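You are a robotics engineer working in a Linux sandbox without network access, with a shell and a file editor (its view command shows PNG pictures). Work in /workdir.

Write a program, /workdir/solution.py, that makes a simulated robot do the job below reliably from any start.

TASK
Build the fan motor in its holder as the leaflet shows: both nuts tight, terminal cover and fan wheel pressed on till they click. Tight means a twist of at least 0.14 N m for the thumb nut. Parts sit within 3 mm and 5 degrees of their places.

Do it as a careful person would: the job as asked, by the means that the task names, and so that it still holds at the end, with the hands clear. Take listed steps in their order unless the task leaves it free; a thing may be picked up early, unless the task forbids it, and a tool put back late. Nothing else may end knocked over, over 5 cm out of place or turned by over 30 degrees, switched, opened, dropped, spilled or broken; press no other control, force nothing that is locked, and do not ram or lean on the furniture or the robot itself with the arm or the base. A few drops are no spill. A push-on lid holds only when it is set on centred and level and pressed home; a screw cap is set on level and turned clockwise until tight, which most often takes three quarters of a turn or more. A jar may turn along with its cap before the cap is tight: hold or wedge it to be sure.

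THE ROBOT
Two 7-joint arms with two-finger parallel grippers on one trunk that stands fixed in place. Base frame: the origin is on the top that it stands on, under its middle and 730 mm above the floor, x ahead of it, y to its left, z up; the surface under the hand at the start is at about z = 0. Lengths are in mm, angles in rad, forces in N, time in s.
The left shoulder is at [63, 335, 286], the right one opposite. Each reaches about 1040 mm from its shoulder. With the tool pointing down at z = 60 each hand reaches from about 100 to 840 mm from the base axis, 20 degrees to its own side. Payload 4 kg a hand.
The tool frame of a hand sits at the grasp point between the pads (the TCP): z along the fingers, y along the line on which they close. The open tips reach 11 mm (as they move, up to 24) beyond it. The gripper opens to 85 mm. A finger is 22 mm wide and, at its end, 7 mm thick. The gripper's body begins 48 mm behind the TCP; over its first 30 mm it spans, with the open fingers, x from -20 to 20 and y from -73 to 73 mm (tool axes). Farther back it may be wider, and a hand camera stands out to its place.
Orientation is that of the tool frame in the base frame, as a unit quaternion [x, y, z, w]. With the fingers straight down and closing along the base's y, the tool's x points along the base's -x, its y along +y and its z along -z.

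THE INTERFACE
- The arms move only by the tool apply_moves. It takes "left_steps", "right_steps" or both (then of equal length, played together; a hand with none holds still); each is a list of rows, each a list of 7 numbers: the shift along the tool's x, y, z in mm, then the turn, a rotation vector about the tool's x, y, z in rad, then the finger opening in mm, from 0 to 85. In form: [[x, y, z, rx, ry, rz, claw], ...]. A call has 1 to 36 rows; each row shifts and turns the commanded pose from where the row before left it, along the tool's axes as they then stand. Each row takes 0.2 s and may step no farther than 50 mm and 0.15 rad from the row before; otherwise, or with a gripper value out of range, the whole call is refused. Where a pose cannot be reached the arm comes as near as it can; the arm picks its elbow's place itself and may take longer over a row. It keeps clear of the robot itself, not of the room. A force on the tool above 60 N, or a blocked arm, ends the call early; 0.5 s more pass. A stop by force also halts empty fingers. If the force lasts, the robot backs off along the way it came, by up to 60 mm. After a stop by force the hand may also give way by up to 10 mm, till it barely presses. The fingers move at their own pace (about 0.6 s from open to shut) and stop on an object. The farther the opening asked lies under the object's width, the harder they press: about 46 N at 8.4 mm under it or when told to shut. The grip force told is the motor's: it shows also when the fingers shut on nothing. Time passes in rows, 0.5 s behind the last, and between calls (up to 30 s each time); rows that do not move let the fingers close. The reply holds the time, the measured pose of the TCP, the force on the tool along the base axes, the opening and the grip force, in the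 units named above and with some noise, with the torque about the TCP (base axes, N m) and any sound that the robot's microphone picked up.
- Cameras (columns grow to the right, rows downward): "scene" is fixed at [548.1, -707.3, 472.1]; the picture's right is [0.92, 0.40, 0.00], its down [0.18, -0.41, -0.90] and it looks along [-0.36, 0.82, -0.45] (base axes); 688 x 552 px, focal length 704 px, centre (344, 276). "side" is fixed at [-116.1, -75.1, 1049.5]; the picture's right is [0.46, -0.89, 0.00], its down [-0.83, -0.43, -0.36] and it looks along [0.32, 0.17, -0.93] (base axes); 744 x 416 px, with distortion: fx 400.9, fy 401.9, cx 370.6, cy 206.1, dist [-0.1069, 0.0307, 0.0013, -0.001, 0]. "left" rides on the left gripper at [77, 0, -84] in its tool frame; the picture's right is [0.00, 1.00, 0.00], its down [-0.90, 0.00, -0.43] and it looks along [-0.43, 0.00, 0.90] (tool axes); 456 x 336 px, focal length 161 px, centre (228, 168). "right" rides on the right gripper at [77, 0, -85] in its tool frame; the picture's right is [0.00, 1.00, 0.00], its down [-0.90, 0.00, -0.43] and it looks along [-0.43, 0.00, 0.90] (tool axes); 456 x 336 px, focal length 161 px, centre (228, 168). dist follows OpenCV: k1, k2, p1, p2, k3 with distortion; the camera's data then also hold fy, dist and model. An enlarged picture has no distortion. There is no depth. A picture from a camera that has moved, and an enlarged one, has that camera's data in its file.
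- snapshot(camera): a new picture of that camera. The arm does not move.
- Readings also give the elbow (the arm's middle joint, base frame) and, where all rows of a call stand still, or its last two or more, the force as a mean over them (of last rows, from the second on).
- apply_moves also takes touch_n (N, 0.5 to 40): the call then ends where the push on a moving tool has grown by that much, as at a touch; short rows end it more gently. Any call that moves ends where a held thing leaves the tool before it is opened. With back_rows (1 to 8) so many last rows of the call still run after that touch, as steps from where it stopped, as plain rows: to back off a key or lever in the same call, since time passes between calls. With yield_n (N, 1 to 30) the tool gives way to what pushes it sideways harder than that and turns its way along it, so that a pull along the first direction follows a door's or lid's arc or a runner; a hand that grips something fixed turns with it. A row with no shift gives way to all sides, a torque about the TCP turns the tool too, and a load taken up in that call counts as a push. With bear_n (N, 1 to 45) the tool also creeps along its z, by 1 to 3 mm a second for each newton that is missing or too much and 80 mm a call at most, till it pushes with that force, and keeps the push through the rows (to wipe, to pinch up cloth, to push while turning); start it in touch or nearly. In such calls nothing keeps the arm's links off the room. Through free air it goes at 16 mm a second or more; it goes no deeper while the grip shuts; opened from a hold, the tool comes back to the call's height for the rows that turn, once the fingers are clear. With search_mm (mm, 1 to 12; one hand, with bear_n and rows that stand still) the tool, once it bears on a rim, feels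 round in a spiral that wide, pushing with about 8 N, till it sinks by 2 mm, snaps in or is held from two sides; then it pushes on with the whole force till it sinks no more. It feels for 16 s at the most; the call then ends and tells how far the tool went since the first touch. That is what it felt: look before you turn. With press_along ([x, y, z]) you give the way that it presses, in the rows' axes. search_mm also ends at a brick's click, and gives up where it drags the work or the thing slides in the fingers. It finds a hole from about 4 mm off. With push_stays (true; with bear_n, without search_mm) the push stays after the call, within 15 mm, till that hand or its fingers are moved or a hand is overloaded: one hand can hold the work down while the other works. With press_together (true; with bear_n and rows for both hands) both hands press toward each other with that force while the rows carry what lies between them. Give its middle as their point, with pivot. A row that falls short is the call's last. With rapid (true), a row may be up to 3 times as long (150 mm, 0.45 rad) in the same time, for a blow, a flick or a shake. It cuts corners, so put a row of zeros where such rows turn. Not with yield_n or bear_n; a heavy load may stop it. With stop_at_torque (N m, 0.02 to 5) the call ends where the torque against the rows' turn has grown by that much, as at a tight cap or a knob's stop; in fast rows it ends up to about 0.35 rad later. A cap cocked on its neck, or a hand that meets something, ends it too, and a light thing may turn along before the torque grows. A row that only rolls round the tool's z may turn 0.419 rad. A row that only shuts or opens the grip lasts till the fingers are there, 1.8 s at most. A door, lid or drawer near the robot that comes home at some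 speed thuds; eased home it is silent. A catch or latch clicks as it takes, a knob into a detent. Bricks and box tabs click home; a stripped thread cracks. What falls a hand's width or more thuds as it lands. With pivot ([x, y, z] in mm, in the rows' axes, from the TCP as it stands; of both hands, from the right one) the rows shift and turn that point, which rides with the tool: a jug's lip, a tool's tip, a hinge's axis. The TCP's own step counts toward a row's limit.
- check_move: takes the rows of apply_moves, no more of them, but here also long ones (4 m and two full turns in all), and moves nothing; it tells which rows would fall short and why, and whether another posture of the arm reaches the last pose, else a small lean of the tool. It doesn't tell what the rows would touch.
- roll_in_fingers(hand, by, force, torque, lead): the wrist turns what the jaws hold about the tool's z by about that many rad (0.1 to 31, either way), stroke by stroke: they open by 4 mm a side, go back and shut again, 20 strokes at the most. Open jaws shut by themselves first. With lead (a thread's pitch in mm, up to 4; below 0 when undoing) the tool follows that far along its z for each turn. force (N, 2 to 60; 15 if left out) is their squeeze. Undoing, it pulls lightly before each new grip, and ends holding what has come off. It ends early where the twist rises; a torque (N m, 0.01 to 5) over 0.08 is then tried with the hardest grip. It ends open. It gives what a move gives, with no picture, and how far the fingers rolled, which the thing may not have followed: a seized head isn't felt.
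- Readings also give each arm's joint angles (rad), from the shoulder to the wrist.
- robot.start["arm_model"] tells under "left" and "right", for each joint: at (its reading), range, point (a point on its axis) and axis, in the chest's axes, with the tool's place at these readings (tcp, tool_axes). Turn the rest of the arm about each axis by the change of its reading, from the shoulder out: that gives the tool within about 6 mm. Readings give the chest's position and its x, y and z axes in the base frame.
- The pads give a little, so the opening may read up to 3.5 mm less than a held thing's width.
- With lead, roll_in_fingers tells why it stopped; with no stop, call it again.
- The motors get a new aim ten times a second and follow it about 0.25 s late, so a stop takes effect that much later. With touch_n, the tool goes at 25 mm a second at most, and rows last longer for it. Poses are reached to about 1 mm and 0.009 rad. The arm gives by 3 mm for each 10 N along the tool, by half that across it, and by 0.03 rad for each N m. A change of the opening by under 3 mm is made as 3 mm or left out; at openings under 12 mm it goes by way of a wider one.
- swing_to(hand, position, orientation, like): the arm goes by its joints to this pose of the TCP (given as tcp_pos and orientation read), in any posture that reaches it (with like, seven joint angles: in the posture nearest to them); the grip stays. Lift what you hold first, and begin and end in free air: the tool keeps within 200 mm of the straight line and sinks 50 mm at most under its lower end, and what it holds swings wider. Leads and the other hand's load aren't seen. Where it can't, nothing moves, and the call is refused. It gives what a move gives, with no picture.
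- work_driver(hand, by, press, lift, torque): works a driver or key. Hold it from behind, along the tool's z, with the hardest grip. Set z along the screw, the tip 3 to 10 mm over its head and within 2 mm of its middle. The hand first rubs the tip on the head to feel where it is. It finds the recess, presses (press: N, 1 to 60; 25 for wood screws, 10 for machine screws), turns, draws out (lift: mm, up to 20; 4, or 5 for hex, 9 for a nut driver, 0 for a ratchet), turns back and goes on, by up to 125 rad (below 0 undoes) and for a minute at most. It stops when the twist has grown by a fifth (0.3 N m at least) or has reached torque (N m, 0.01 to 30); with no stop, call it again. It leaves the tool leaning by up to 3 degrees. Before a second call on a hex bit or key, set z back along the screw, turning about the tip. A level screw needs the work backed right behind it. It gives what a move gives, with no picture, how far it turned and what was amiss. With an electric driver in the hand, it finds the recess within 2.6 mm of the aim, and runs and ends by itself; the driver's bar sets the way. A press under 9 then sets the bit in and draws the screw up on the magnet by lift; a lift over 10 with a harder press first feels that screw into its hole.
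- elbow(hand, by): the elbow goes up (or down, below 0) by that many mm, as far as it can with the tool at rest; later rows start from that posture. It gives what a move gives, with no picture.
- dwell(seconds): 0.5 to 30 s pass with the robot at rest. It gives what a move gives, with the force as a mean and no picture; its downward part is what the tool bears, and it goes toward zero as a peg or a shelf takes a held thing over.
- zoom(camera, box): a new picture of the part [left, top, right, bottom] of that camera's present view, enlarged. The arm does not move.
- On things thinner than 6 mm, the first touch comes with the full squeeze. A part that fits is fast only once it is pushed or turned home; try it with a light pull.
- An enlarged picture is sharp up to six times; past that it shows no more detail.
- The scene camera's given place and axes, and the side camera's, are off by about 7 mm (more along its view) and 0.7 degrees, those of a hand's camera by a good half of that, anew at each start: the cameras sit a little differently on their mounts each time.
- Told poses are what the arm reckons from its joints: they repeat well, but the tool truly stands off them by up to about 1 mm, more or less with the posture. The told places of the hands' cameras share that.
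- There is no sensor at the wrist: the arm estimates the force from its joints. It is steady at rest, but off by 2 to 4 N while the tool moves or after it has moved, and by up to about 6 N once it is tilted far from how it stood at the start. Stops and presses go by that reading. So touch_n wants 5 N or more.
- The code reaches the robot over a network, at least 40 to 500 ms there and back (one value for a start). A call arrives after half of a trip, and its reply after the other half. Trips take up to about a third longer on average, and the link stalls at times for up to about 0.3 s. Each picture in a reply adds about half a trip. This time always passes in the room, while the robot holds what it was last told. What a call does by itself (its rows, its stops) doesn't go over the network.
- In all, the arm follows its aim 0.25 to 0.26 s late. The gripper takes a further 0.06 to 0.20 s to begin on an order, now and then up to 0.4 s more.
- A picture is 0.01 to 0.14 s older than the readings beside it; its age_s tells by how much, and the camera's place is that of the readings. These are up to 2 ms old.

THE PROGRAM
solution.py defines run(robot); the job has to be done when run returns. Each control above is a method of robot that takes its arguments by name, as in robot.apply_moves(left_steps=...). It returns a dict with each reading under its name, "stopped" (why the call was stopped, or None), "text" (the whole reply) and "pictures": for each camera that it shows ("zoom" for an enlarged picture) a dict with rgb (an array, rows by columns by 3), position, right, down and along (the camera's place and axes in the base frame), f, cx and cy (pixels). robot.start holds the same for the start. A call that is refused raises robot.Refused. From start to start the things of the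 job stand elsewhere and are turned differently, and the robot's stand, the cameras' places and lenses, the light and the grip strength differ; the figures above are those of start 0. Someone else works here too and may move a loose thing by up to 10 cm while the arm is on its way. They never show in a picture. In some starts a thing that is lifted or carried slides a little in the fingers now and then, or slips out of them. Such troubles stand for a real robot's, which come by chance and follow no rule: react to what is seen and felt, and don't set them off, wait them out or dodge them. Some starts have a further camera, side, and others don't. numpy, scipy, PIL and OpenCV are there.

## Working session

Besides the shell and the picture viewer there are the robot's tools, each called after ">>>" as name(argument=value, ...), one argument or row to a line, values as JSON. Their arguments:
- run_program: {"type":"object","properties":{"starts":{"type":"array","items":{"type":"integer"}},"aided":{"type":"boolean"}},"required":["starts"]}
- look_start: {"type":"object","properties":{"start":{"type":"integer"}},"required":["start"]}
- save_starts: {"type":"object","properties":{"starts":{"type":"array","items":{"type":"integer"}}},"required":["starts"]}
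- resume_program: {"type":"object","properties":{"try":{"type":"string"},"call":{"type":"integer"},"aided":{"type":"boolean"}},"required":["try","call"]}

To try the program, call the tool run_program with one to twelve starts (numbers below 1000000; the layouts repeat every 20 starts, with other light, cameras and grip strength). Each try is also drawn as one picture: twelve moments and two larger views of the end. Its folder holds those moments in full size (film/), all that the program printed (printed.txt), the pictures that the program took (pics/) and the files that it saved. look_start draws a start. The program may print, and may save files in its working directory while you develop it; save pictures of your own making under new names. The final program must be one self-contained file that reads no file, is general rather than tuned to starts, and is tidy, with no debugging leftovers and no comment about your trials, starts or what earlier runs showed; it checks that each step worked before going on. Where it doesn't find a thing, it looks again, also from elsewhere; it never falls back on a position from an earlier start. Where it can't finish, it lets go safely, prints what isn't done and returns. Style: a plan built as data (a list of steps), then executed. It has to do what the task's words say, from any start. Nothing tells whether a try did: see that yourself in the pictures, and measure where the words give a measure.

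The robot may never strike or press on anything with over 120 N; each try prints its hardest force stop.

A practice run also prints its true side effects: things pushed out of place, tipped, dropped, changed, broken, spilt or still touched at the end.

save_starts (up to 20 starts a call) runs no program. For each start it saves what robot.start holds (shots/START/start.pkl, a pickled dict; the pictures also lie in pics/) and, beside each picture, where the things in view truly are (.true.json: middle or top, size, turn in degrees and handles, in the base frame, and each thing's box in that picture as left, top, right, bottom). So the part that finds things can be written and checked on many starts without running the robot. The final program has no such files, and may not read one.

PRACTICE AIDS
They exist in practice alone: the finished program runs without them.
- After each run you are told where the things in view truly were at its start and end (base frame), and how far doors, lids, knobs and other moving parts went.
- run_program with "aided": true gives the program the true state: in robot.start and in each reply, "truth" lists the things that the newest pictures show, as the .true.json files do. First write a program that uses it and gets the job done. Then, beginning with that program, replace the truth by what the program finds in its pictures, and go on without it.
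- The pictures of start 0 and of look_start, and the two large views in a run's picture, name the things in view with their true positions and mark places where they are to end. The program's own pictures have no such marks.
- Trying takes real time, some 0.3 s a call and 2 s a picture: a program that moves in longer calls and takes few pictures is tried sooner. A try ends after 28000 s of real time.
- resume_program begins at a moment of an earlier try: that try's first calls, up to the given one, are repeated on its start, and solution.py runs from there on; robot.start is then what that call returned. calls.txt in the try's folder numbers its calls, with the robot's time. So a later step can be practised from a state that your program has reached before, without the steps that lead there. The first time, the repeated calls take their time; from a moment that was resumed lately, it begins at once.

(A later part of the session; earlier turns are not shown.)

```bash
cd /workdir && cat src/d_arms.py src/e_hands.py src/f_bench.py
```

```text
# ---------------------------------------------------------------- the robot's own shape and reach

CAMERA_MOUNT = np.array([[0.0, -0.9027, -0.4303, 77.0],
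                         [1.0, 0.0, 0.0, 0.0],
                         [0.0, -0.4303, 0.9027, -84.4],
                         [0.0, 0.0, 0.0, 1.0]])
CAMERA_MOUNT[:3, :3] = Rotation.from_matrix(CAMERA_MOUNT[:3, :3]).as_matrix()
WRIST_BEHIND_TCP = 309.0


def tip_reach(opening):
    """How far the finger tips stand beyond the TCP: the fingers swing on links."""
    return np.sqrt(57.5 ** 2 - (opening / 2 - 5.7) ** 2) - 33.2


def finger_balls(opening):
    """Balls (x, y, z, radius) that fill the two fingers, in the tool frame."""
    face, tip = opening / 2, tip_reach(opening)
    side = [(x, face + 3.5, tip - 3.5, 3.5) for x in (-7.5, -2.5, 2.5, 7.5)]
    side += [(x, face + 5, tip - 11, 5) for x in (-6, 0, 6)]
    side += [(x, face + 7, tip - z, 7) for x in (-4, 4) for z in (21, 32)]
    side += [(0, face + 16, tip - 47, 16), (0, face + 28, tip - 55, 15), (0, 42 + opening / 8, -65, 23), (0, 17, -72, 20)]
    return np.array([(x, sign * y, z, r) for x, y, z, r in side for sign in (1, -1)])


HAND_BALLS = np.array([(0, 0, -85, 25), (0, 0, -112, 42), (0, 0, -150, 42), (0, 0, -190, 42), (0, 0, -230, 42),
                       (0, 0, -270, 45), (0, 0, -309, 50), (82, 0, -94, 22), (55, 0, -110, 15),
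                       (-52, 0, -100, 28), (60, 25, -180, 28), (60, -25, -180, 28)], float)


def rod(start, end, radius, spacing=25.0):
    start, end = np.asarray(start, float), np.asarray(end, float)
    centres = np.linspace(start, end, int(np.linalg.norm(end - start) / spacing) + 2)
    return np.column_stack([centres, np.full(len(centres), radius)])


def placed(pose, balls):
    return np.column_stack([moved(pose, balls[:, :3]), balls[:, 3]])


def gap(balls, others):
    """The least distance between two sets of balls; the first set may have leading batch axes."""
    flat = balls.reshape(-1, 4)
    squares = (flat[:, :3] ** 2).sum(1)[:, None] + (others[:, :3] ** 2).sum(1) - 2 * flat[:, :3] @ others[:, :3].T
    gaps = (np.sqrt(np.maximum(squares, 0)) - others[:, 3]).min(1) - flat[:, 3]
    return gaps.reshape(balls.shape[:-1]).min(-1)


MAST_BALLS = np.vstack([rod((0, 0, 5), (0, 0, 60), 48), rod((-13, 0, 108), (-150, 0, 730), 23),
                        [(-170, 0, 800, 130)]] + [rod((-110, y, 99), (58, y, 99), 13, 12) for y in (-17, 0, 17)])


class Arm:
    """Kinematics of one arm, from the model that the robot gives at the start."""

    def __init__(self, side, start):
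        model = start["arm_model"][side]
        chest, axes = np.array(start["chest position"]), np.array(start["chest axes"])
        self.zero = np.array(model["at"])
        self.limits = np.array(model["range"])
        self.points = chest + np.array(model["point"]) @ axes
        self.axes = unit(np.array(model["axis"]) @ axes)
        self.tool = shift(*(chest + np.array(model["tcp"]) @ axes))
        self.tool[:3, :3] = Rotation.from_matrix((np.array(model["tool_axes"]) @ axes).T).as_matrix()
        self.shoulder = np.array([*self.points[0, :2], self.points[1, 2]])
        self.column = rod((*self.shoulder[:2], 0), self.shoulder, 50)

    def chain(self, joints):
        """The tool pose, and a point on each joint's axis with that axis."""
        pose, points, axes = np.eye(4), [], []
        for point, axis, angle in zip(self.points, self.axes, np.asarray(joints) - self.zero):
            points.append(pose[:3, :3] @ point + pose[:3, 3])
            axes.append(pose[:3, :3] @ axis)
            link = turn(*(axis * angle))
            link[:3, 3] = point - link[:3, :3] @ point
            pose = pose @ link
        return pose @ self.tool, np.array(points), np.array(axes)

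    def links(self, joints):
        """The tool pose and balls that fill the upper arm and the forearm."""
        tool, points, _ = self.chain(joints)
        return tool, rod(points[1], points[3], 50, 35), rod(points[3], points[5], 47, 35)

    @functools.lru_cache(8)
    def balls(self, joints):
        tool, upper, fore = self.links(joints)
        return np.vstack([self.column, upper, fore, placed(tool, HAND_BALLS), placed(tool, finger_balls(85)[-8:])])

    def across(self, wrist):
        """The level direction at right angles to the arm's plane."""
        return unit(np.cross((0, 0, 1), wrist - self.shoulder))

    def elbow_out(self, joints):
        tool, points, _ = self.chain(joints)
        return (points[3] - self.shoulder) @ self.across(moved(tool, (0, 0, -WRIST_BEHIND_TCP)))

    def in_reach(self, wrists):
        span = np.linalg.norm(wrists - self.shoulder, axis=-1)
        return (span > 268) & (span < 712)

    def solve(self, tool, elbow_out=0.0, near=None):
        """Joint angles for a tool pose, the elbow up and that far beside the arm's plane. None if out of reach."""
        wrist = moved(tool, (0, 0, -WRIST_BEHIND_TCP))
        if not self.in_reach(wrist):
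            return None
        ahead, across = wrist - self.shoulder, self.across(wrist)
        if near is None:
            joints = np.array([np.arctan2(ahead[1], ahead[0]) * np.sign(self.axes[0, 2]), 0.5, 0, 1.7, 0, 0.94, 0])
            reached, _, axes = self.chain(joints)
            joints[6] = np.arctan2(np.cross(reached[:3, 0], tool[:3, 0]) @ axes[6], reached[:3, 0] @ tool[:3, 0])
        else:
            joints = np.array(near, float)
        for _ in range(40):
            reached, points, axes = self.chain(joints)
            error = np.r_[tool[:3, 3] - reached[:3, 3], 300 * rotation_vector(tool @ inverse(reached)),
                          elbow_out - (points[3] - self.shoulder) @ across]
            if np.abs(error).max() < 0.5:
                break
            elbow = np.r_[np.cross(axes[:3], points[3] - points[:3]) @ across, np.zeros(4)]
            slope = np.vstack([np.cross(axes, reached[:3, 3] - points).T, 300 * axes.T, elbow])
            step = np.linalg.solve(slope.T @ slope + 100 * np.eye(7), slope.T @ error)
            joints += step * min(1.0, 0.4 / np.abs(step).max())
        if near is None:
            joints[6] = (joints[6] + np.pi) % (2 * np.pi) - np.pi
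        margin = np.array([0.3, 0.3, 0.3, 0.04, 0.3, 0.1, 0.12])
        within = np.all((joints > self.limits[:, 0] + margin) & (joints < self.limits[:, 1] - margin))
        return joints if within and joints[5] > 0.2 and np.abs(error[:6]).max() < 2 else None
# ---------------------------------------------------------------- moving a hand and taking pictures

class Trouble(Exception):
    """A step did not go as planned."""


class Hand:
    """One arm with its gripper and camera. `readings` is shared by both hands and holds the last reply."""

    def __init__(self, robot, side, readings):
        self.robot, self.side, self.readings = robot, side, readings
        self.sign = 1 if side == "left" else -1
        self.arm = Arm(side, robot.start)
        self.aim = self.tool
        self.claw = 85.0
        self.lens = np.eye(4)
        self.holding = None
        self.sounds = ""
        self.park = shift(400, 370 * self.sign, 470) @ pointing_down(-0.7 * self.sign)
        self.park_joints = self.arm.solve(self.park)
        picture = robot.start["pictures"][side]
        self.mat = mat_tone(picture)
        self.wide = View(picture, np.eye(4), self.mat)

    @property
    def tool(self):
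        pose = shift(*self.readings[self.side + "_tcp_pos"])
        pose[:3, :3] = Rotation.from_quat(self.readings[self.side + "_orientation"]).as_matrix()
        return pose

    @property
    def joints(self):
        return np.array(self.readings[self.side + "_joint angles"])

    @property
    def opening(self):
        return self.readings[self.side + "_gripper_width"]

    @property
    def force(self):
        return np.array(self.readings[self.side + "_wrist_force"])

    @property
    def grips(self):
        return self.opening > 2 and self.readings[self.side + "_grip_force"] > 2.5

    @property
    def load(self):
        """Balls round the held part, in the tool frame."""
        return [placed(self.holding.pose, self.holding.shape.balls)] if self.holding else []

    def call(self, control, **arguments):
        try:
            reply = getattr(self.robot, control)(**arguments)
        except self.robot.Refused as refusal:
            raise Trouble(f"{control} was refused: {refusal}") from None
        self.readings.update(reply)
        self.sounds += str(reply.get("heard") or "")
        return reply

    def rows(self, start, goals, step):
        """Rows that lead in straight lines through the goals."""
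        rows = []
        for goal in goals:
            spin = rotation_vector(inverse(start) @ goal)
            most_turn = 0.4 if np.hypot(*spin[:2]) < 1e-6 and distance(start, goal) < 1e-6 else 0.14
            count = int(np.ceil(max(1, distance(start, goal) / step, np.linalg.norm(spin) / most_turn)))
            stride = (goal[:3, 3] - start[:3, 3]) / count
            for k in range(count):
                axes = (start @ turn(*(spin * k / count)))[:3, :3]
                rows.append([*map(float, stride @ axes), *map(float, spin / count), float(self.claw)])
            start = goal
        return rows

    def go(self, *goals, claw=None, step=40.0, rest=0, **options):
        """Moves through the tool poses and rests for some rows. Returns the reply."""
        self.claw = self.claw if claw is None else float(np.clip(claw, 0, 85))
        rows = self.rows(self.aim, goals, step) + [[0.0] * 6 + [self.claw]] * rest
        for first in range(0, len(rows), 36):
            reply = self.call("apply_moves", **{self.side + "_steps": rows[first:first + 36]}, **options)
            if reply["stopped"]:
                break
        self.aim = self.tool if reply["stopped"] or "bear_n" in options else (goals or [self.aim])[-1]
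        return reply

    def glide(self, *goals, **options):
        """Moves through free air; any stop is trouble."""
        stopped = self.go(*goals, **options)["stopped"]
        if stopped or distance(self.tool, self.aim) > 5:
            self.aim = self.tool
            raise Trouble(stopped or f"the {self.side} arm fell short")

    def rise(self, height):
        """Goes straight up till the TCP is at least that high."""
        if self.aim[2, 3] < height - 1:
            self.glide(shift(z=height - self.aim[2, 3]) @ self.aim, step=15)

    def swing(self, goal, joints):
        reply = self.call("swing_to", hand=self.side, position=goal[:3, 3].tolist(), like=joints.tolist(),
                          orientation=Rotation.from_matrix(goal[:3, :3]).as_quat().tolist())
        self.aim = self.tool if reply["stopped"] else goal
        if reply["stopped"]:
            raise Trouble(reply["stopped"])

    def zoom(self, corner, size):
        box = [float(edge) for edge in (*corner, *(corner + size))]
        return self.call("zoom", camera=self.side, box=box)["pictures"]["zoom"]

    def view(self, picture):
        axes = np.array([picture[name] for name in ("right", "down", "along")]).T
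        tool = self.tool
        tool[:3, :3] = Rotation.from_matrix(axes @ CAMERA_MOUNT[:3, :3].T).as_matrix()
        view = View(picture, tool @ CAMERA_MOUNT @ self.lens, self.mat, [(finger_shape(self.opening), tool)])
        view.tool = tool
        return view

    def overview(self):
        """Six enlarged pictures, joined to one of all that shows as far down as the fingers."""
        size = self.wide.size / 3
        tiles = [[self.zoom(size * (column, row), size) for column in range(3)] for row in range(2)]
        return self.view(dict(tiles[0][0], rgb=np.vstack([np.hstack([tile["rgb"] for tile in row]) for row in tiles])))

    def look(self, points, margin=5.0):
        """An enlarged picture that shows the points, with a margin in mm."""
        local = moved(inverse(self.tool @ CAMERA_MOUNT @ self.lens), points)
        pixels = self.wide.pixels(local)
        low, high = pixels.min(0), pixels.max(0)
        size = high - low + 2 * margin * self.wide.focal / max(local[:, 2].min(), 50)
        size = self.wide.size * np.clip((size / self.wide.size).max(), 1 / 6, 0.99)
        return self.view(self.zoom(np.clip((low + high - size) / 2, 0, self.wide.size - size), size))
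# ---------------------------------------------------------------- the bench, and ways over it

CELL = 4.0
LEVELS = np.array([20, 28, 36, 48, *range(60, 300, 20), 340, 400, 500, 1000])
VIAS = ((380, 170, 300), (250, 0, 200), (230, -150, 190))


@dataclass(eq=False)
class Thing:
    kind: str
    pose: np.ndarray

    @property
    def shape(self):
        return SHAPES[self.kind]

    def is_near(self, other, within):
        return self.kind == other.kind and distance(self.pose, other.pose) < within


class Bench:
    """What is known to lie where, and how a hand gets about without touching it.

    `motor` is the bracket's pose, `fitted` holds parts in the bracket's frame, `loose` those on the table,
    and `clutter` holds, for each of the LEVELS, a map of distances from all else that reaches up to it.
    """

    def __init__(self, robot):
        readings = dict(robot.start)
        self.hands = [Hand(robot, side, readings) for side in ("left", "right")]
        self.motor = None
        self.fitted = []
        self.loose = []
        self.clutter = None

    def other(self, hand):
        return self.hands[hand is self.hands[0]]

    @property
    def top(self):
        """The height of the motor as far as it is built."""
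        return max([STUD_TOP] + [part.pose[2, 3] + part.shape.height for part in self.fitted])

    def assembly(self):
        """Shapes and poses of the bracket and of the parts on it."""
        if self.motor is None:
            return []
        return [(SHAPES["bracket"], self.motor)] + [(part.shape, self.motor @ part.pose) for part in self.fitted]

    def solids(self, skip=None):
        return self.assembly() + [(thing.shape, thing.pose) for thing in self.loose if thing is not skip]

    def things_gap(self, balls, skip=None):
        """The least distance of the balls from the motor and the loose parts, up to 40 mm."""
        least = 40.0
        for shape, pose in self.solids(skip):
            local = moved(inverse(pose), balls[:, :3])
            near = np.linalg.norm(local - shape.middle, axis=1) - balls[:, 3] < shape.radius + 40
            if near.any():
                least = min(least, (shape.distance(local[near]) - balls[near, 3]).min())
        return least

    def room_gap(self, balls, skip=None):
        """The least distance of the balls from all that stands on the table."""
        if self.clutter is None:
            return self.things_gap(balls, skip)
        cells = np.clip(np.rint((balls[:, :2] - np.array(TABLE)[:, 0]) / CELL), 0, np.array(self.clutter.shape[:2]) - 1)
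        level = self.clutter[tuple(cells.astype(int).T)]
        gaps = np.hypot(level, np.maximum(balls[:, 2:3] - LEVELS, 0)).min(1) - balls[:, 3] - CELL / 2
        return min(gaps.min(), self.things_gap(balls, skip))

    def leeway(self, hand, joints, opening, load=(), planning=False):
        """The free space round an arm in this posture, in mm. Planning takes the other arm to be parked."""
        other = self.other(hand)
        tool, upper, fore = hand.arm.links(joints)
        balls = placed(tool, np.vstack([HAND_BALLS + (0, 0, 0, 5), finger_balls(opening), *load]))
        body = np.vstack([MAST_BALLS, other.arm.balls(tuple(other.park_joints if planning else other.joints))])
        return min((balls[:, 2] - balls[:, 3]).min(), self.room_gap(np.vstack([balls, fore])),
                   gap(np.vstack([balls, upper, fore]), body) - 12, gap(balls, hand.arm.column) - 12)

    def posture(self, hand, tool, opening):
        """Joint angles that reach the tool pose with nothing in the way, or None."""
        for elbow_out in (0, 80, -80):
            joints = hand.arm.solve(tool, elbow_out)
            if joints is not None and self.leeway(hand, joints, opening, planning=True) > 0:
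                return joints
        return None

    def straight(self, hand, joints, start, goal, opening, planning=False):
        """The joint angles at the end of a straight move, or None if it is out of reach or touches something."""
        count = int(distance(start, goal) / 15) + 1
        elbow_out = hand.arm.elbow_out(joints)
        for part in np.arange(1, count + 1) / count:
            joints = hand.arm.solve(shift(*(part * (goal - start)[:3, 3])) @ start, elbow_out, joints)
            if joints is None or self.leeway(hand, joints, opening, planning=planning) < 0:
                return None
        return joints

    def posture_above(self, hand, tool, opening, rise):
        """The posture that far above a tool pose, if the hand can go straight down from there, or None."""
        joints = self.posture(hand, tool, opening)
        if joints is not None:
            return self.straight(hand, joints, tool, shift(z=rise) @ tool, opening, planning=True)
        return None

    def sweep_is_clear(self, hand, start, end, margin):
        count = int(np.abs(end - start).max() / 0.04) + 2
        needed = np.minimum(2.5 * np.minimum(np.arange(count), np.arange(count)[::-1]), margin)
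        return all(self.leeway(hand, joints, hand.opening, hand.load) > needed[k]
                   for k, joints in enumerate(np.linspace(start, end, count)) if k)

    def raised(self, hand, pose, joints):
        """The pose and poses straight above it, with their postures, as far up as the way is free."""
        ladder = [(pose, joints)]
        for _ in range(5):
            joints = self.straight(hand, joints, pose, shift(z=35) @ pose, hand.opening)
            if joints is None or pose[2, 3] > 270:
                break
            pose = shift(z=35) @ pose
            ladder.append((pose, joints))
        return ladder

    def route(self, hand, goal, joints):
        """The way to the goal: a pose straight above the hand, then poses and postures to swing to."""
        ends = sorted(itertools.product(self.raised(hand, hand.aim, hand.joints), self.raised(hand, goal, joints)),
                      key=lambda pair: pair[0][0][2, 3] + pair[1][0][2, 3])
        vias = [shift(x, y * hand.sign, z) @ pointing_down(np.pi - 0.6 * hand.sign) for x, y, z in VIAS]
        detours = [[]] + [[(via, hand.arm.solve(via))] for via in vias]
        for margin, stops, (first, last) in itertools.product((15, 6), detours, ends):
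            postures = [posture for _, posture in (first, *stops, last)]
            if all(self.sweep_is_clear(hand, a, b, margin) for a, b in zip(postures, postures[1:])):
                return first[0], [*stops, last]
        raise Trouble(f"there is no free way for the {hand.side} hand")

    def follow(self, hand, goal, joints):
        up, stops = self.route(hand, goal, joints)
        hand.rise(up[2, 3])
        for pose, posture in stops:
            hand.swing(pose, posture)
        if distance(goal, hand.aim) > 1:
            hand.glide(goal)

    def park(self, hand):
        if distance(hand.tool, hand.park) > 10:
            self.follow(hand, hand.park, hand.park_joints)

    def travel(self, hand, goal, joints):
        """Takes the hand to a pose in free air, with the other hand out of the way."""
        self.park(self.other(hand))
        self.follow(hand, goal, joints)
```

```bash
cd /workdir && cat src/g_find.py; cat tmp/dev.py tmp/rec.py tmp/ld.py build.py
```

```text
# ---------------------------------------------------------------- finding things on the table

@dataclass
class Mark:
    """The patch by which a part is first spotted, the colours that the part shows (the patch's first), and
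    the least turn after which it looks the same (0 if it is round)."""
    radius: float
    at: tuple
    colours: tuple
    period: float = 0.0


MARKS = {
    "bracket": Mark(75, (0, 15, 14), (PLAIN,), 2 * np.pi),
    "bush": Mark(8, (0, 0, 8), (PLAIN,)),
    "spacer": Mark(7, (0, 0, 11), (BLUE,)),
    "collar": Mark(7.5, (0, 0, 6), (ORANGE,)),
    "nut": Mark(10.6, (0, 0, 14), (GOLD,)),
    "cover": Mark(9, (0, 0, 9), (RED,), np.pi),
    "bridge": Mark(8, (0, 0, 10), (GOLD, PLAIN), np.pi),
    "strap": Mark(22, (0, 0, 7), (GOLD,), np.pi),
    "stator": Mark(15, (0, TERMINAL, 18), (RED, PLAIN), 2 * np.pi),
    "rotor": Mark(15, (0, 0, 27), (PLAIN,)),
    "fan": Mark(55, (0, 0, 28), (PLAIN,), 2 * np.pi / 5),
}
STATIONS = (((140, 215, 0.0), (420, 215, 0.2)), ((280, 40, 0.9), (330, 330, -1.2)), ((330, 120, -2.4), (200, 90, 0.0)))


def spots(view, mark):
    """Places where the view shows a patch like the mark, with mat near by."""
    cell = mark.radius / 4
    colours = view.on_table(view.colours, cell, mark.at[2])
    patch, seen = (colours == mark.colours[0]) | (colours == GLARE), colours != UNSEEN

    def share(mask, blur):
        return np.divide(*(cv2.GaussianBlur(layer.astype(np.float32), (0, 0), blur) + floor
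                           for layer, floor in ((mask, 0), (seen, 0.05))))

    response = (share(patch, 2.4) - share(patch, 5.6)) * seen * (share(colours == MAT, 5.6) > 0.1)
    peaks = (response > 0.25) & (response == cv2.dilate(response, np.ones((7, 7))))
    cells = np.argwhere(peaks)[np.argsort(-response[peaks])[:10]]
    return [np.array([*(index * cell + np.array(TABLE)[:, 0]), mark.at[2]]) for index in cells]


def likeness(view, kind, fit, others=(), on_mat=True):
    """From 0 to 1: how well edges, colours and the mat round it bear out that the part is at the fitted pose."""
    shape = SHAPES[kind]
    colours, inside, blocked = view.silhouette(shape, fit.pose, others)
    right = np.isin(colours, (*MARKS[kind].colours, GLARE))[inside & ~blocked]
    score = fit.support * right.sum() / (len(right) + 2)
    if on_mat:
        away = ndimage.distance_transform_edt(~view.silhouette(shape, fit.pose, others, swept=True)[1])
        around = (colours == MAT)[(away > 2) & (away < 6) & ~blocked]
        score *= 0.3 + 0.7 * around.sum() / (len(around) + 2)
    return score * view.covers(view.project(moved(fit.pose, shape.balls[:, :3]))).mean()


def sightings(view, kind, others=()):
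    """Likenesses and poses of what may be such a part standing on the table."""
    shape, mark = SHAPES[kind], MARKS[kind]
    rims = np.vstack(shape.rims)
    rims = rims[~shape.hides(rims[:, :3] + 0.25 * rims[:, 6:], np.array([0, 0, 5000.0]))]
    bounds = np.abs(shape.corners[:, :2] - mark.at[:2]).max() * 1.5 + 15
    found = []
    for spot in spots(view, mark):
        near = view.crop(spot + list(itertools.product((-bounds, bounds), (-bounds, bounds), (-spot[2], shape.height))))
        step = max(mark.radius / 12, 0.8)
        yaws = np.arange(0, mark.period + 1e-6, 3 / shape.radius)
        poses = np.array([standing(*spot[:2], yaw) @ shift(-mark.at[0], -mark.at[1]) for yaw in yaws])
        offsets = np.array([shift(x * step, y * step) for x in range(-3, 4) for y in range(-3, 4)])
        pose = search_edges(near, rims, (offsets[:, None] @ poses).reshape(-1, 4, 4), max(1.2, step * view.scale(spot) / 2))
        fit = refit([near], shape, pose, (3, 3, 0, 0, 0, 0.1 * bool(mark.period)), others, (4, 3, 2, 1.5, 1.5))
        found.append((likeness(near, kind, fit, others), fit.pose))
    return found


def in_shadow(points, eye, balls):
    """Which of the points lie behind the balls as seen from the eye."""
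    rays, centres = unit(points - eye), balls[:, :3] - eye
    spans = np.linalg.norm(centres, axis=1)
    widths = np.sqrt(np.maximum(1 - ((balls[:, 3] + 10) / spans) ** 2, 0))
    return np.any([rays @ centre > width for centre, width in zip(unit(centres), widths)], 0)


class Scout(Bench):
    """Finds the bracket, the parts and whatever else stands on the table."""

    def __init__(self, robot, kinds):
        super().__init__(robot)
        self.kinds = Counter(kinds)
        self.views = []
        self.rounds = 0
        self.mistaken = []

    @property
    def missing(self):
        return self.kinds - Counter(thing.kind for thing in self.fitted + self.loose)

    def look_round(self):
        """Takes overviews with both hands from the next set of stations."""
        stations = STATIONS[self.rounds % len(STATIONS)]
        self.rounds += 1
        for hand, (x, y, yaw) in itertools.product(self.hands, stations):
            tool = pointing_down(yaw * hand.sign)
            tool = shift(*((x, y * hand.sign, 450) - moved(tool, CAMERA_MOUNT[:3, 3]))) @ tool
            joints = self.posture(hand, tool, 85)
            if joints is not None:
                self.travel(hand, tool, joints)
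                hand.go(claw=85, rest=3)
                other = self.other(hand)
                body = [MAST_BALLS, hand.arm.column, *hand.arm.links(hand.joints)[1:], other.arm.balls(tuple(other.joints))]
                self.views.append((hand, hand.overview(), np.vstack(body)))

    def find_bracket(self, step):
        self.motor = None
        self.look_round()
        score, pose = max((found for _, view, _ in self.views for found in sightings(view, "bracket")),
                          key=lambda found: found[0], default=(0, None))
        if score < 0.35:
            raise Trouble("the bracket is not in sight")
        self.motor = pose
        for hand in reversed(self.hands):
            self.calibrate(hand)

    def calibrate(self, hand):
        """Finds how the camera sits on the hand, from views of the bracket all round."""
        shape, views = SHAPES["bracket"], []
        for yaw, back, height in ((np.pi, 77, 150), (np.pi, 0, 165), (0, 77, 150), (0, 0, 165), (-np.pi / 2, 0, 165)):
            tool = self.motor @ turn(z=yaw) @ shift(back, 0, height) @ pointing_down(0)
            joints = self.posture(hand, tool, hand.opening)
            if joints is not None:
                self.travel(hand, tool, joints)
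                hand.go(rest=2)
                views.append(hand.look(moved(self.motor, shape.corners[::2] + (0, 0, PLATE)), 15))
        if len(views) < 3:
            raise Trouble(f"the {hand.side} hand cannot get round the bracket")
        nearby = [shift(x, y) @ self.motor for x in range(-20, 21, 2) for y in range(-20, 21, 2)]
        motor = np.mean([search_edges(view, view.edges(shape, self.motor), nearby, 3.0) for view in views], 0)

        def sight(view):
            return view, shape, (), lambda values: inverse(view.camera @ twist(values[:6])) @ motor @ twist(values[6:])

        fit = fit_edges([sight(view) for view in views], (5, 5, 5, 0.01, 0.01, 0.01, 3, 3, 0, 0, 0, 0.02),
                        (20, 14, 10, 8, 5, 3, 2, 2, 1.5, 1.5))
        if fit.support < 0.6:
            raise Trouble("the bracket does not show clearly")
        hand.lens = hand.lens @ twist(fit.values[:6])
        self.motor = motor @ twist(fit.values[6:])

    def find_parts(self, step=None):
        """Finds the parts that are still to be fitted, looking from further stations while one is missing."""
        if not self.views:
            self.rounds = 0
            self.look_round()
        self.take_stock()
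        while self.missing and self.rounds < len(STATIONS):
            self.look_round()
            self.take_stock()
        self.map_clutter()
        self.views = []

    def take_stock(self):
        self.loose, found = [], []
        for hand, view, _ in self.views:
            view.camera = view.tool @ CAMERA_MOUNT @ hand.lens
            found += [(score, Thing(kind, pose), view) for kind in self.missing
                      for score, pose in sightings(view, kind, self.assembly()) if score > 0.3]

        def merit(score, thing, view):
            echo = max((s for s, t, v in found if v is not view and thing.is_near(t, 6)), default=0)
            doubt = sum(thing.is_near(t, 10) for t in self.mistaken)
            return score + 0.3 * echo - 0.3 * doubt - max(0, distance(thing.pose, self.motor) - 400) / 400

        for value, thing in sorted(((merit(*entry), entry[1]) for entry in found), key=lambda entry: -entry[0]):
            if value > 0.5 and self.missing[thing.kind] and self.things_gap(placed(thing.pose, thing.shape.balls)) > -1:
                self.loose.append(thing)

    def map_clutter(self):
        """Takes all that hides the mat, and is no known part or flat tape, for an obstacle.

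        Small obstacles are taken to be low, and large ones to rise steeply away from the robot.
        """
        layers = [view.on_table(view.colours, CELL) for _, view, _ in self.views]
        mat = np.any([colours == MAT for colours in layers], 0)
        points = np.pad(np.argwhere(~mat) * CELL + np.array(TABLE)[:, 0], ((0, 0), (0, 1)))
        covered, light = np.zeros((2, *mat.shape), bool)
        for (_, view, body), colours in zip(self.views, layers):
            clear = view.unhidden(points, self.solids()) & ~in_shadow(points, view.camera[:3, 3], body)
            red = view.on_table(view.rgb[..., 0].copy(), CELL, outside=0)
            covered[~mat] |= clear
            light[~mat] |= clear & (red[~mat] > 1.3 * np.median(red[colours == MAT]))
        for (shape, pose), height in itertools.product(self.solids(), (5, 25)):
            covered[~mat] &= shape.distance(moved(inverse(pose), points + (0, 0, height))) > 6
        covered &= ~light | ndimage.binary_opening(covered, np.ones((8, 8)))
        covered = ndimage.binary_opening(covered, np.ones((2, 2)))
        depth = ndimage.distance_transform_edt(~mat) * CELL
        rows = np.arange(len(mat))[:, None]
        run = (rows - np.maximum.accumulate(rows * mat)) * CELL
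        large = ndimage.binary_propagation(covered & (depth > 50), mask=covered)
        heights = covered * (20 + np.where(large, 1.5 * run, np.minimum(depth, 40)))
        self.clutter = np.dstack([cv2.distanceTransform((heights <= level).astype(np.uint8), cv2.DIST_L2, 5).clip(0, 99) * CELL
                                  for level in (0, *LEVELS[:-1])])
# ======== development overlay (not part of the final program)
import os as _os, sys as _sys
LOG=open('trace.txt','w')
def P(*a):
    print(*[np.round(x,2) if isinstance(x,(np.ndarray,float)) else x for x in a],file=LOG,flush=True)
np.set_printoptions(precision=2,suppress=True,linewidth=170)
G={}
def _name(shape): return [n for n,s in SHAPES.items() if s is shape][0]
def _caller(n=2): return _sys._getframe(n).f_code.co_name
_refit=refit
def refit(views,shape,pose,*a,**k):
    f=_refit(views,shape,pose,*a,**k)
    if _caller()!='sightings':
        P('   fit',_caller(),_name(shape),'pic',len(G['r'].log),f.values[:3],np.degrees(f.values[3:]).round(1),'sup',f.support,f.count)
        G['fits'].append(dict(call=len(G['r'].log),who=_caller(),kind=_name(shape),start=pose,pose=f.pose,support=f.support,camera=views[0].camera,tool=views[0].tool,
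            others=[(_name(s),p) for s,p in (a[1] if len(a)>1 else ())]))
    return f
_fe=fit_edges
def fit_edges(*a,**k):
    f=_fe(*a,**k)
    if _caller() in('watch_motor','calibrate'): P('   fit',_caller(),'pic',len(G['r'].log),f.values[:3],np.degrees(f.values[3:6]).round(2),f.values[6:8],'sup',f.support,f.count)
    return f
_lk=likeness
def likeness(*a,**k):
    s=_lk(*a,**k)
    if _caller()!='sightings': P('     likeness',float(s))
    return s
_call=Hand.call
def _hc(h,control,**kw):
    r=_call(h,control,**kw)
    if control!='zoom' and (r['stopped'] or r.get('heard') or 'bear_n' in kw or control=='roll_in_fingers'):
        B=G['B']; part=h.tool@h.holding.pose if h.holding else h.tool
        if B.motor is not None: part=inverse(B.motor)@part
        ex=[l for l in r['text'].split('\n') if not l.startswith(('left','right','time','chest','stopped in','heard'))]
        P('   >',len(G['r'].log),_caller(3),{k:v for k,v in kw.items() if k in('touch_n','bear_n')},'at',part[:3,3].round(1),'F',h.force,'w',h.opening,(r['stopped'] or '').split('):')[-1][:60],r.get('heard') or '',' '.join(ex)[:150])
    return r
Hand.call=_hc
_pick=Carrier.pick
def _pk2(s,g):
    P('  pick',g.thing.kind,g.hand.side,g.thing.pose[:3,3].round(),'lean',round(180-np.degrees(tilt(g.tool))),'w',g.grip.width,g.grip.at,'cost',g.cost,'call',len(G['r'].log),'staging'*bool(g.goal[2,3]<5))
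    _pick(s,g); P('    holds',g.hand.opening,g.hand.readings[g.hand.side+'_grip_force'])
Carrier.pick=_pk2
_ts=Scout.take_stock
def _ts2(s):
    _ts(s); P('  stock',len(s.views),' '.join(f"{t.kind}({t.pose[0,3]:.0f},{t.pose[1,3]:.0f})" for t in s.loose),'MISSING'*bool(s.missing),dict(s.missing) or '')
Scout.take_stock=_ts2
_lr=Scout.look_round
def _lr2(s):
    G['r'].tag='survey'; _lr(s); G['r'].tag=''
Scout.look_round=_lr2
_lg=Carrier.let_go
def _lg2(s):
    if _caller()=='carry_out': _save(s,'r%d'%len(G['r'].log))
    _lg(s)
Carrier.let_go=_lg2
_print=print
def print(*a,**k):
    _print(*a,**k) if 'file' in k else (_print('[%d]'%len(G['r'].log),*[str(x)[:160] for x in a]),_print('!!',len(G['r'].log),*a,file=LOG,flush=True))
def _save(B,name):
    G['states'][name]=_pk.dumps(dict(index=G['i'],call=len(G['r'].log)+G['base'],motor=B.motor,fitted=[(t.kind,t.pose) for t in B.fitted],loose=[(t.kind,t.pose) for t in B.loose],
      readings={k:v for k,v in B.hands[0].readings.items() if k not in('pictures','arm_model')},hands=[(h.lens,h.aim,h.claw,h.sounds,h.holding and (h.holding.kind,h.holding.pose)) for h in B.hands]))
_co=Builder.carry_out
def _co2(B,step):
    G['B']=B; G['i']=[s is step for s in PLAN].index(True); R=G.get('resume')
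    if R:
        if G['i']<R['index']: return
        G['resume']=None; B.motor=R['motor']; B.fitted=[Thing(*x) for x in R['fitted']]; B.loose=[Thing(*x) for x in R['loose']]; B.clutter=R['clutter']
        B.hands[0].readings.update(R['readings']); B.hands[0].readings.update(G['now'])
        for h,(l,a,c,so,ho) in zip(B.hands,R['hands']): h.lens,h.aim,h.claw,h.sounds,h.holding=l,a,c,so,ho and Thing(*ho)
        if R['name'][0]=='r':
            act=getattr(B,step.action)
            def first(st): delattr(B,step.action); raise Trouble('resumed')
            setattr(B,step.action,first)
    _save(B,'s%d'%G['i']); P('STEP',G['i'],str(step),'call',len(G['r'].log),'t',B.hands[0].readings['time'])
    _co(B,step)
    if G['i']>=STOP_AFTER: raise KeyboardInterrupt
Builder.carry_out=_co2
_run=run
STOP_AFTER=99; RESUME=None
def run(robot):
    robot=G['r']=Recorder(robot); G.update(states={},fits=[],base=0)
    if RESUME:
        D=_pk.load(open(f'/workdir/runs/{RESUME[0]}/states.pkl','rb')); G['now']={k:v for k,v in robot.start.items() if k!='pictures'}
        G['resume']=_pk.loads(D['states'][RESUME[1]])|dict(clutter=None if D['clutter'] is None else D['clutter'].astype(float),name=RESUME[1]); G['base']=G['resume']['call']
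        robot.start=_pk.load(open(f'/workdir/runs/{RESUME[0]}/log.pkl','rb'))['start']
    try: _run(robot)
    except KeyboardInterrupt: pass
    except Exception: _tb.print_exc(file=LOG); LOG.flush(); print('CRASH',_tb.format_exc()[-300:])
    finally:
        robot.dump(); B=G['B']; P('END t',B.hands[0].readings['time'],'cpu',_time.process_time())
        _pk.dump(dict(states=G['states'],fits=G['fits'],clutter=None if B.clutter is None else B.clutter.clip(-5,120).astype(np.int8),lens=[h.lens for h in B.hands]),open('states.pkl','wb'))
import pickle as _pk, time as _time, traceback as _tb
class Recorder:
    def __init__(s,robot):
        s._r=robot; s.start=robot.start; s.Refused=robot.Refused; s.log=[]; s.tag=''; s.npic=0
    def __getattr__(s,name):
        def f(**kw):
            try: r=getattr(s._r,name)(**kw)
            except s.Refused as e:
                s.log.append(dict(name=name,kw=kw,refused=str(e),tag=s.tag)); print('  REFUSED',name,e); raise
            q={k:v for k,v in r.items() if k!='pictures'}
            q['pictures']={c:{k:v for k,v in p.items() if k!='rgb'} for c,p in r.get('pictures',{}).items()}
            s.npic+=len(q['pictures'])
            s.log.append(dict(name=name,kw=kw,reply=q,tag=s.tag))
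            return r
        return f
    def dump(s):
        _pk.dump(dict(start=s.start,log=s.log),open('log.pkl','wb'))
import pickle,glob,json,sys
sys.path.insert(0,'/workdir/tmp')
from sol import *
mat_tone=(lambda f,c={}: lambda p: c.setdefault(id(p['rgb']),(p,f(p)))[1] if id(p['rgb']) not in c else c[id(p['rgb'])][1])(mat_tone)
def load(run):
    d=pickle.load(open(run+'/log.pkl','rb'))
    files=[f for f in sorted(glob.glob(run+'/pics/*.png'),key=lambda f:int(f.split('/')[-1].split('_')[0])) if not f.split('/')[-1].startswith('000_')]
    out=[];R=dict(d['start']);k=0
    for i,e in enumerate(d['log']):
        if 'reply' not in e: continue
        R.update({a:b for a,b in e['reply'].items() if a!='pictures'})
        for c,p in e['reply']['pictures'].items():
            p=dict(p);p['file']=files[k];k+=1
            side=e['kw'].get('camera')
            out.append(dict(mat=mat_tone(d['start']['pictures'][side]) if side in('left','right') else 0,pic=p,side=side,tag=e['tag'],R=dict(R),call=i+1,extra=e.get('extra')))
    return d,out
def told(p):
    T=shift(*p['position']);T[:3,:3]=Rotation.from_matrix(np.array([p[k] for k in('right','down','along')]).T).as_matrix();return T
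def view(o,lens=np.eye(4),tcp=False):
    p=dict(o['pic']);p['rgb']=cv2.imread(p['file'])[:,:,::-1].copy()
    T=told(p)
    if o['side'] not in('left','right'): return View(p,T,0)
    tool=T@inverse(CAMERA_MOUNT)
    if tcp: tool[:3,3]=o['R'][o['side']+'_tcp_pos']
    v=View(p,tool@CAMERA_MOUNT@lens,o['mat'],[(finger_shape(o['R'][o['side']+'_gripper_width']),tool)]);v.tool=tool;return v
def draw(v,items,scale=1,gamma=0.7,text=''):
    im=(255*(v.rgb[:,:,::-1]/255.)**gamma).astype(np.uint8)
    im=cv2.resize(im,None,fx=scale,fy=scale,interpolation=cv2.INTER_CUBIC)
    for it in items:
        shape,pose=it[:2]
        e=v.edges(shape,pose,it[2] if len(it)>2 else ())
        for u in (v.project(moved(pose,e[:,:3]))+0.5)*scale-0.5:
            cv2.circle(im,(int(u[0]*16),int(u[1]*16)),14 if scale>1 else 8,(255,0,255),-1,cv2.LINE_AA,4)
    if text: cv2.putText(im,text,(3,14),0,0.45,(0,255,255),1)
    return im
def truth(layout):
    T={}
    for f in sorted(glob.glob(f'/workdir/shots/{layout%20}/pics/*.true.json')):
        for t in json.load(open(f))['things']: T[(t['name'],tuple(t['centre']))]=t
    out=[]
    for t in T.values():
        k=t['name'].split()[-1].replace('wheel','fan')
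        if k in SHAPES:
            P=standing(*t['centre'][:2],np.radians(t['yaw']))
            if k=='stator': P=P@shift(y=-19)
            if k=='bracket': P=P@shift(y=-15)
            out.append((k,P))
    return out
def mont(ims,cols,out='/workdir/tmp/m.png'):
    ims=list(ims)
    while len(ims)%cols: ims.append(np.zeros_like(ims[0]))
    cv2.imwrite(out,np.vstack([np.hstack(ims[i:i+cols]) for i in range(0,len(ims),cols)]))
np.set_printoptions(precision=2,suppress=True,linewidth=170)
import sys,glob
src='\n\n'.join(open(f).read() for f in sorted(glob.glob('/workdir/src/*.py')))
open('/workdir/tmp/sol.py','w').write(src)
extra=''.join('\n\n'+open(f).read() for f in sys.argv[1:])
open('/workdir/solution.py','w').write(src+extra)
```

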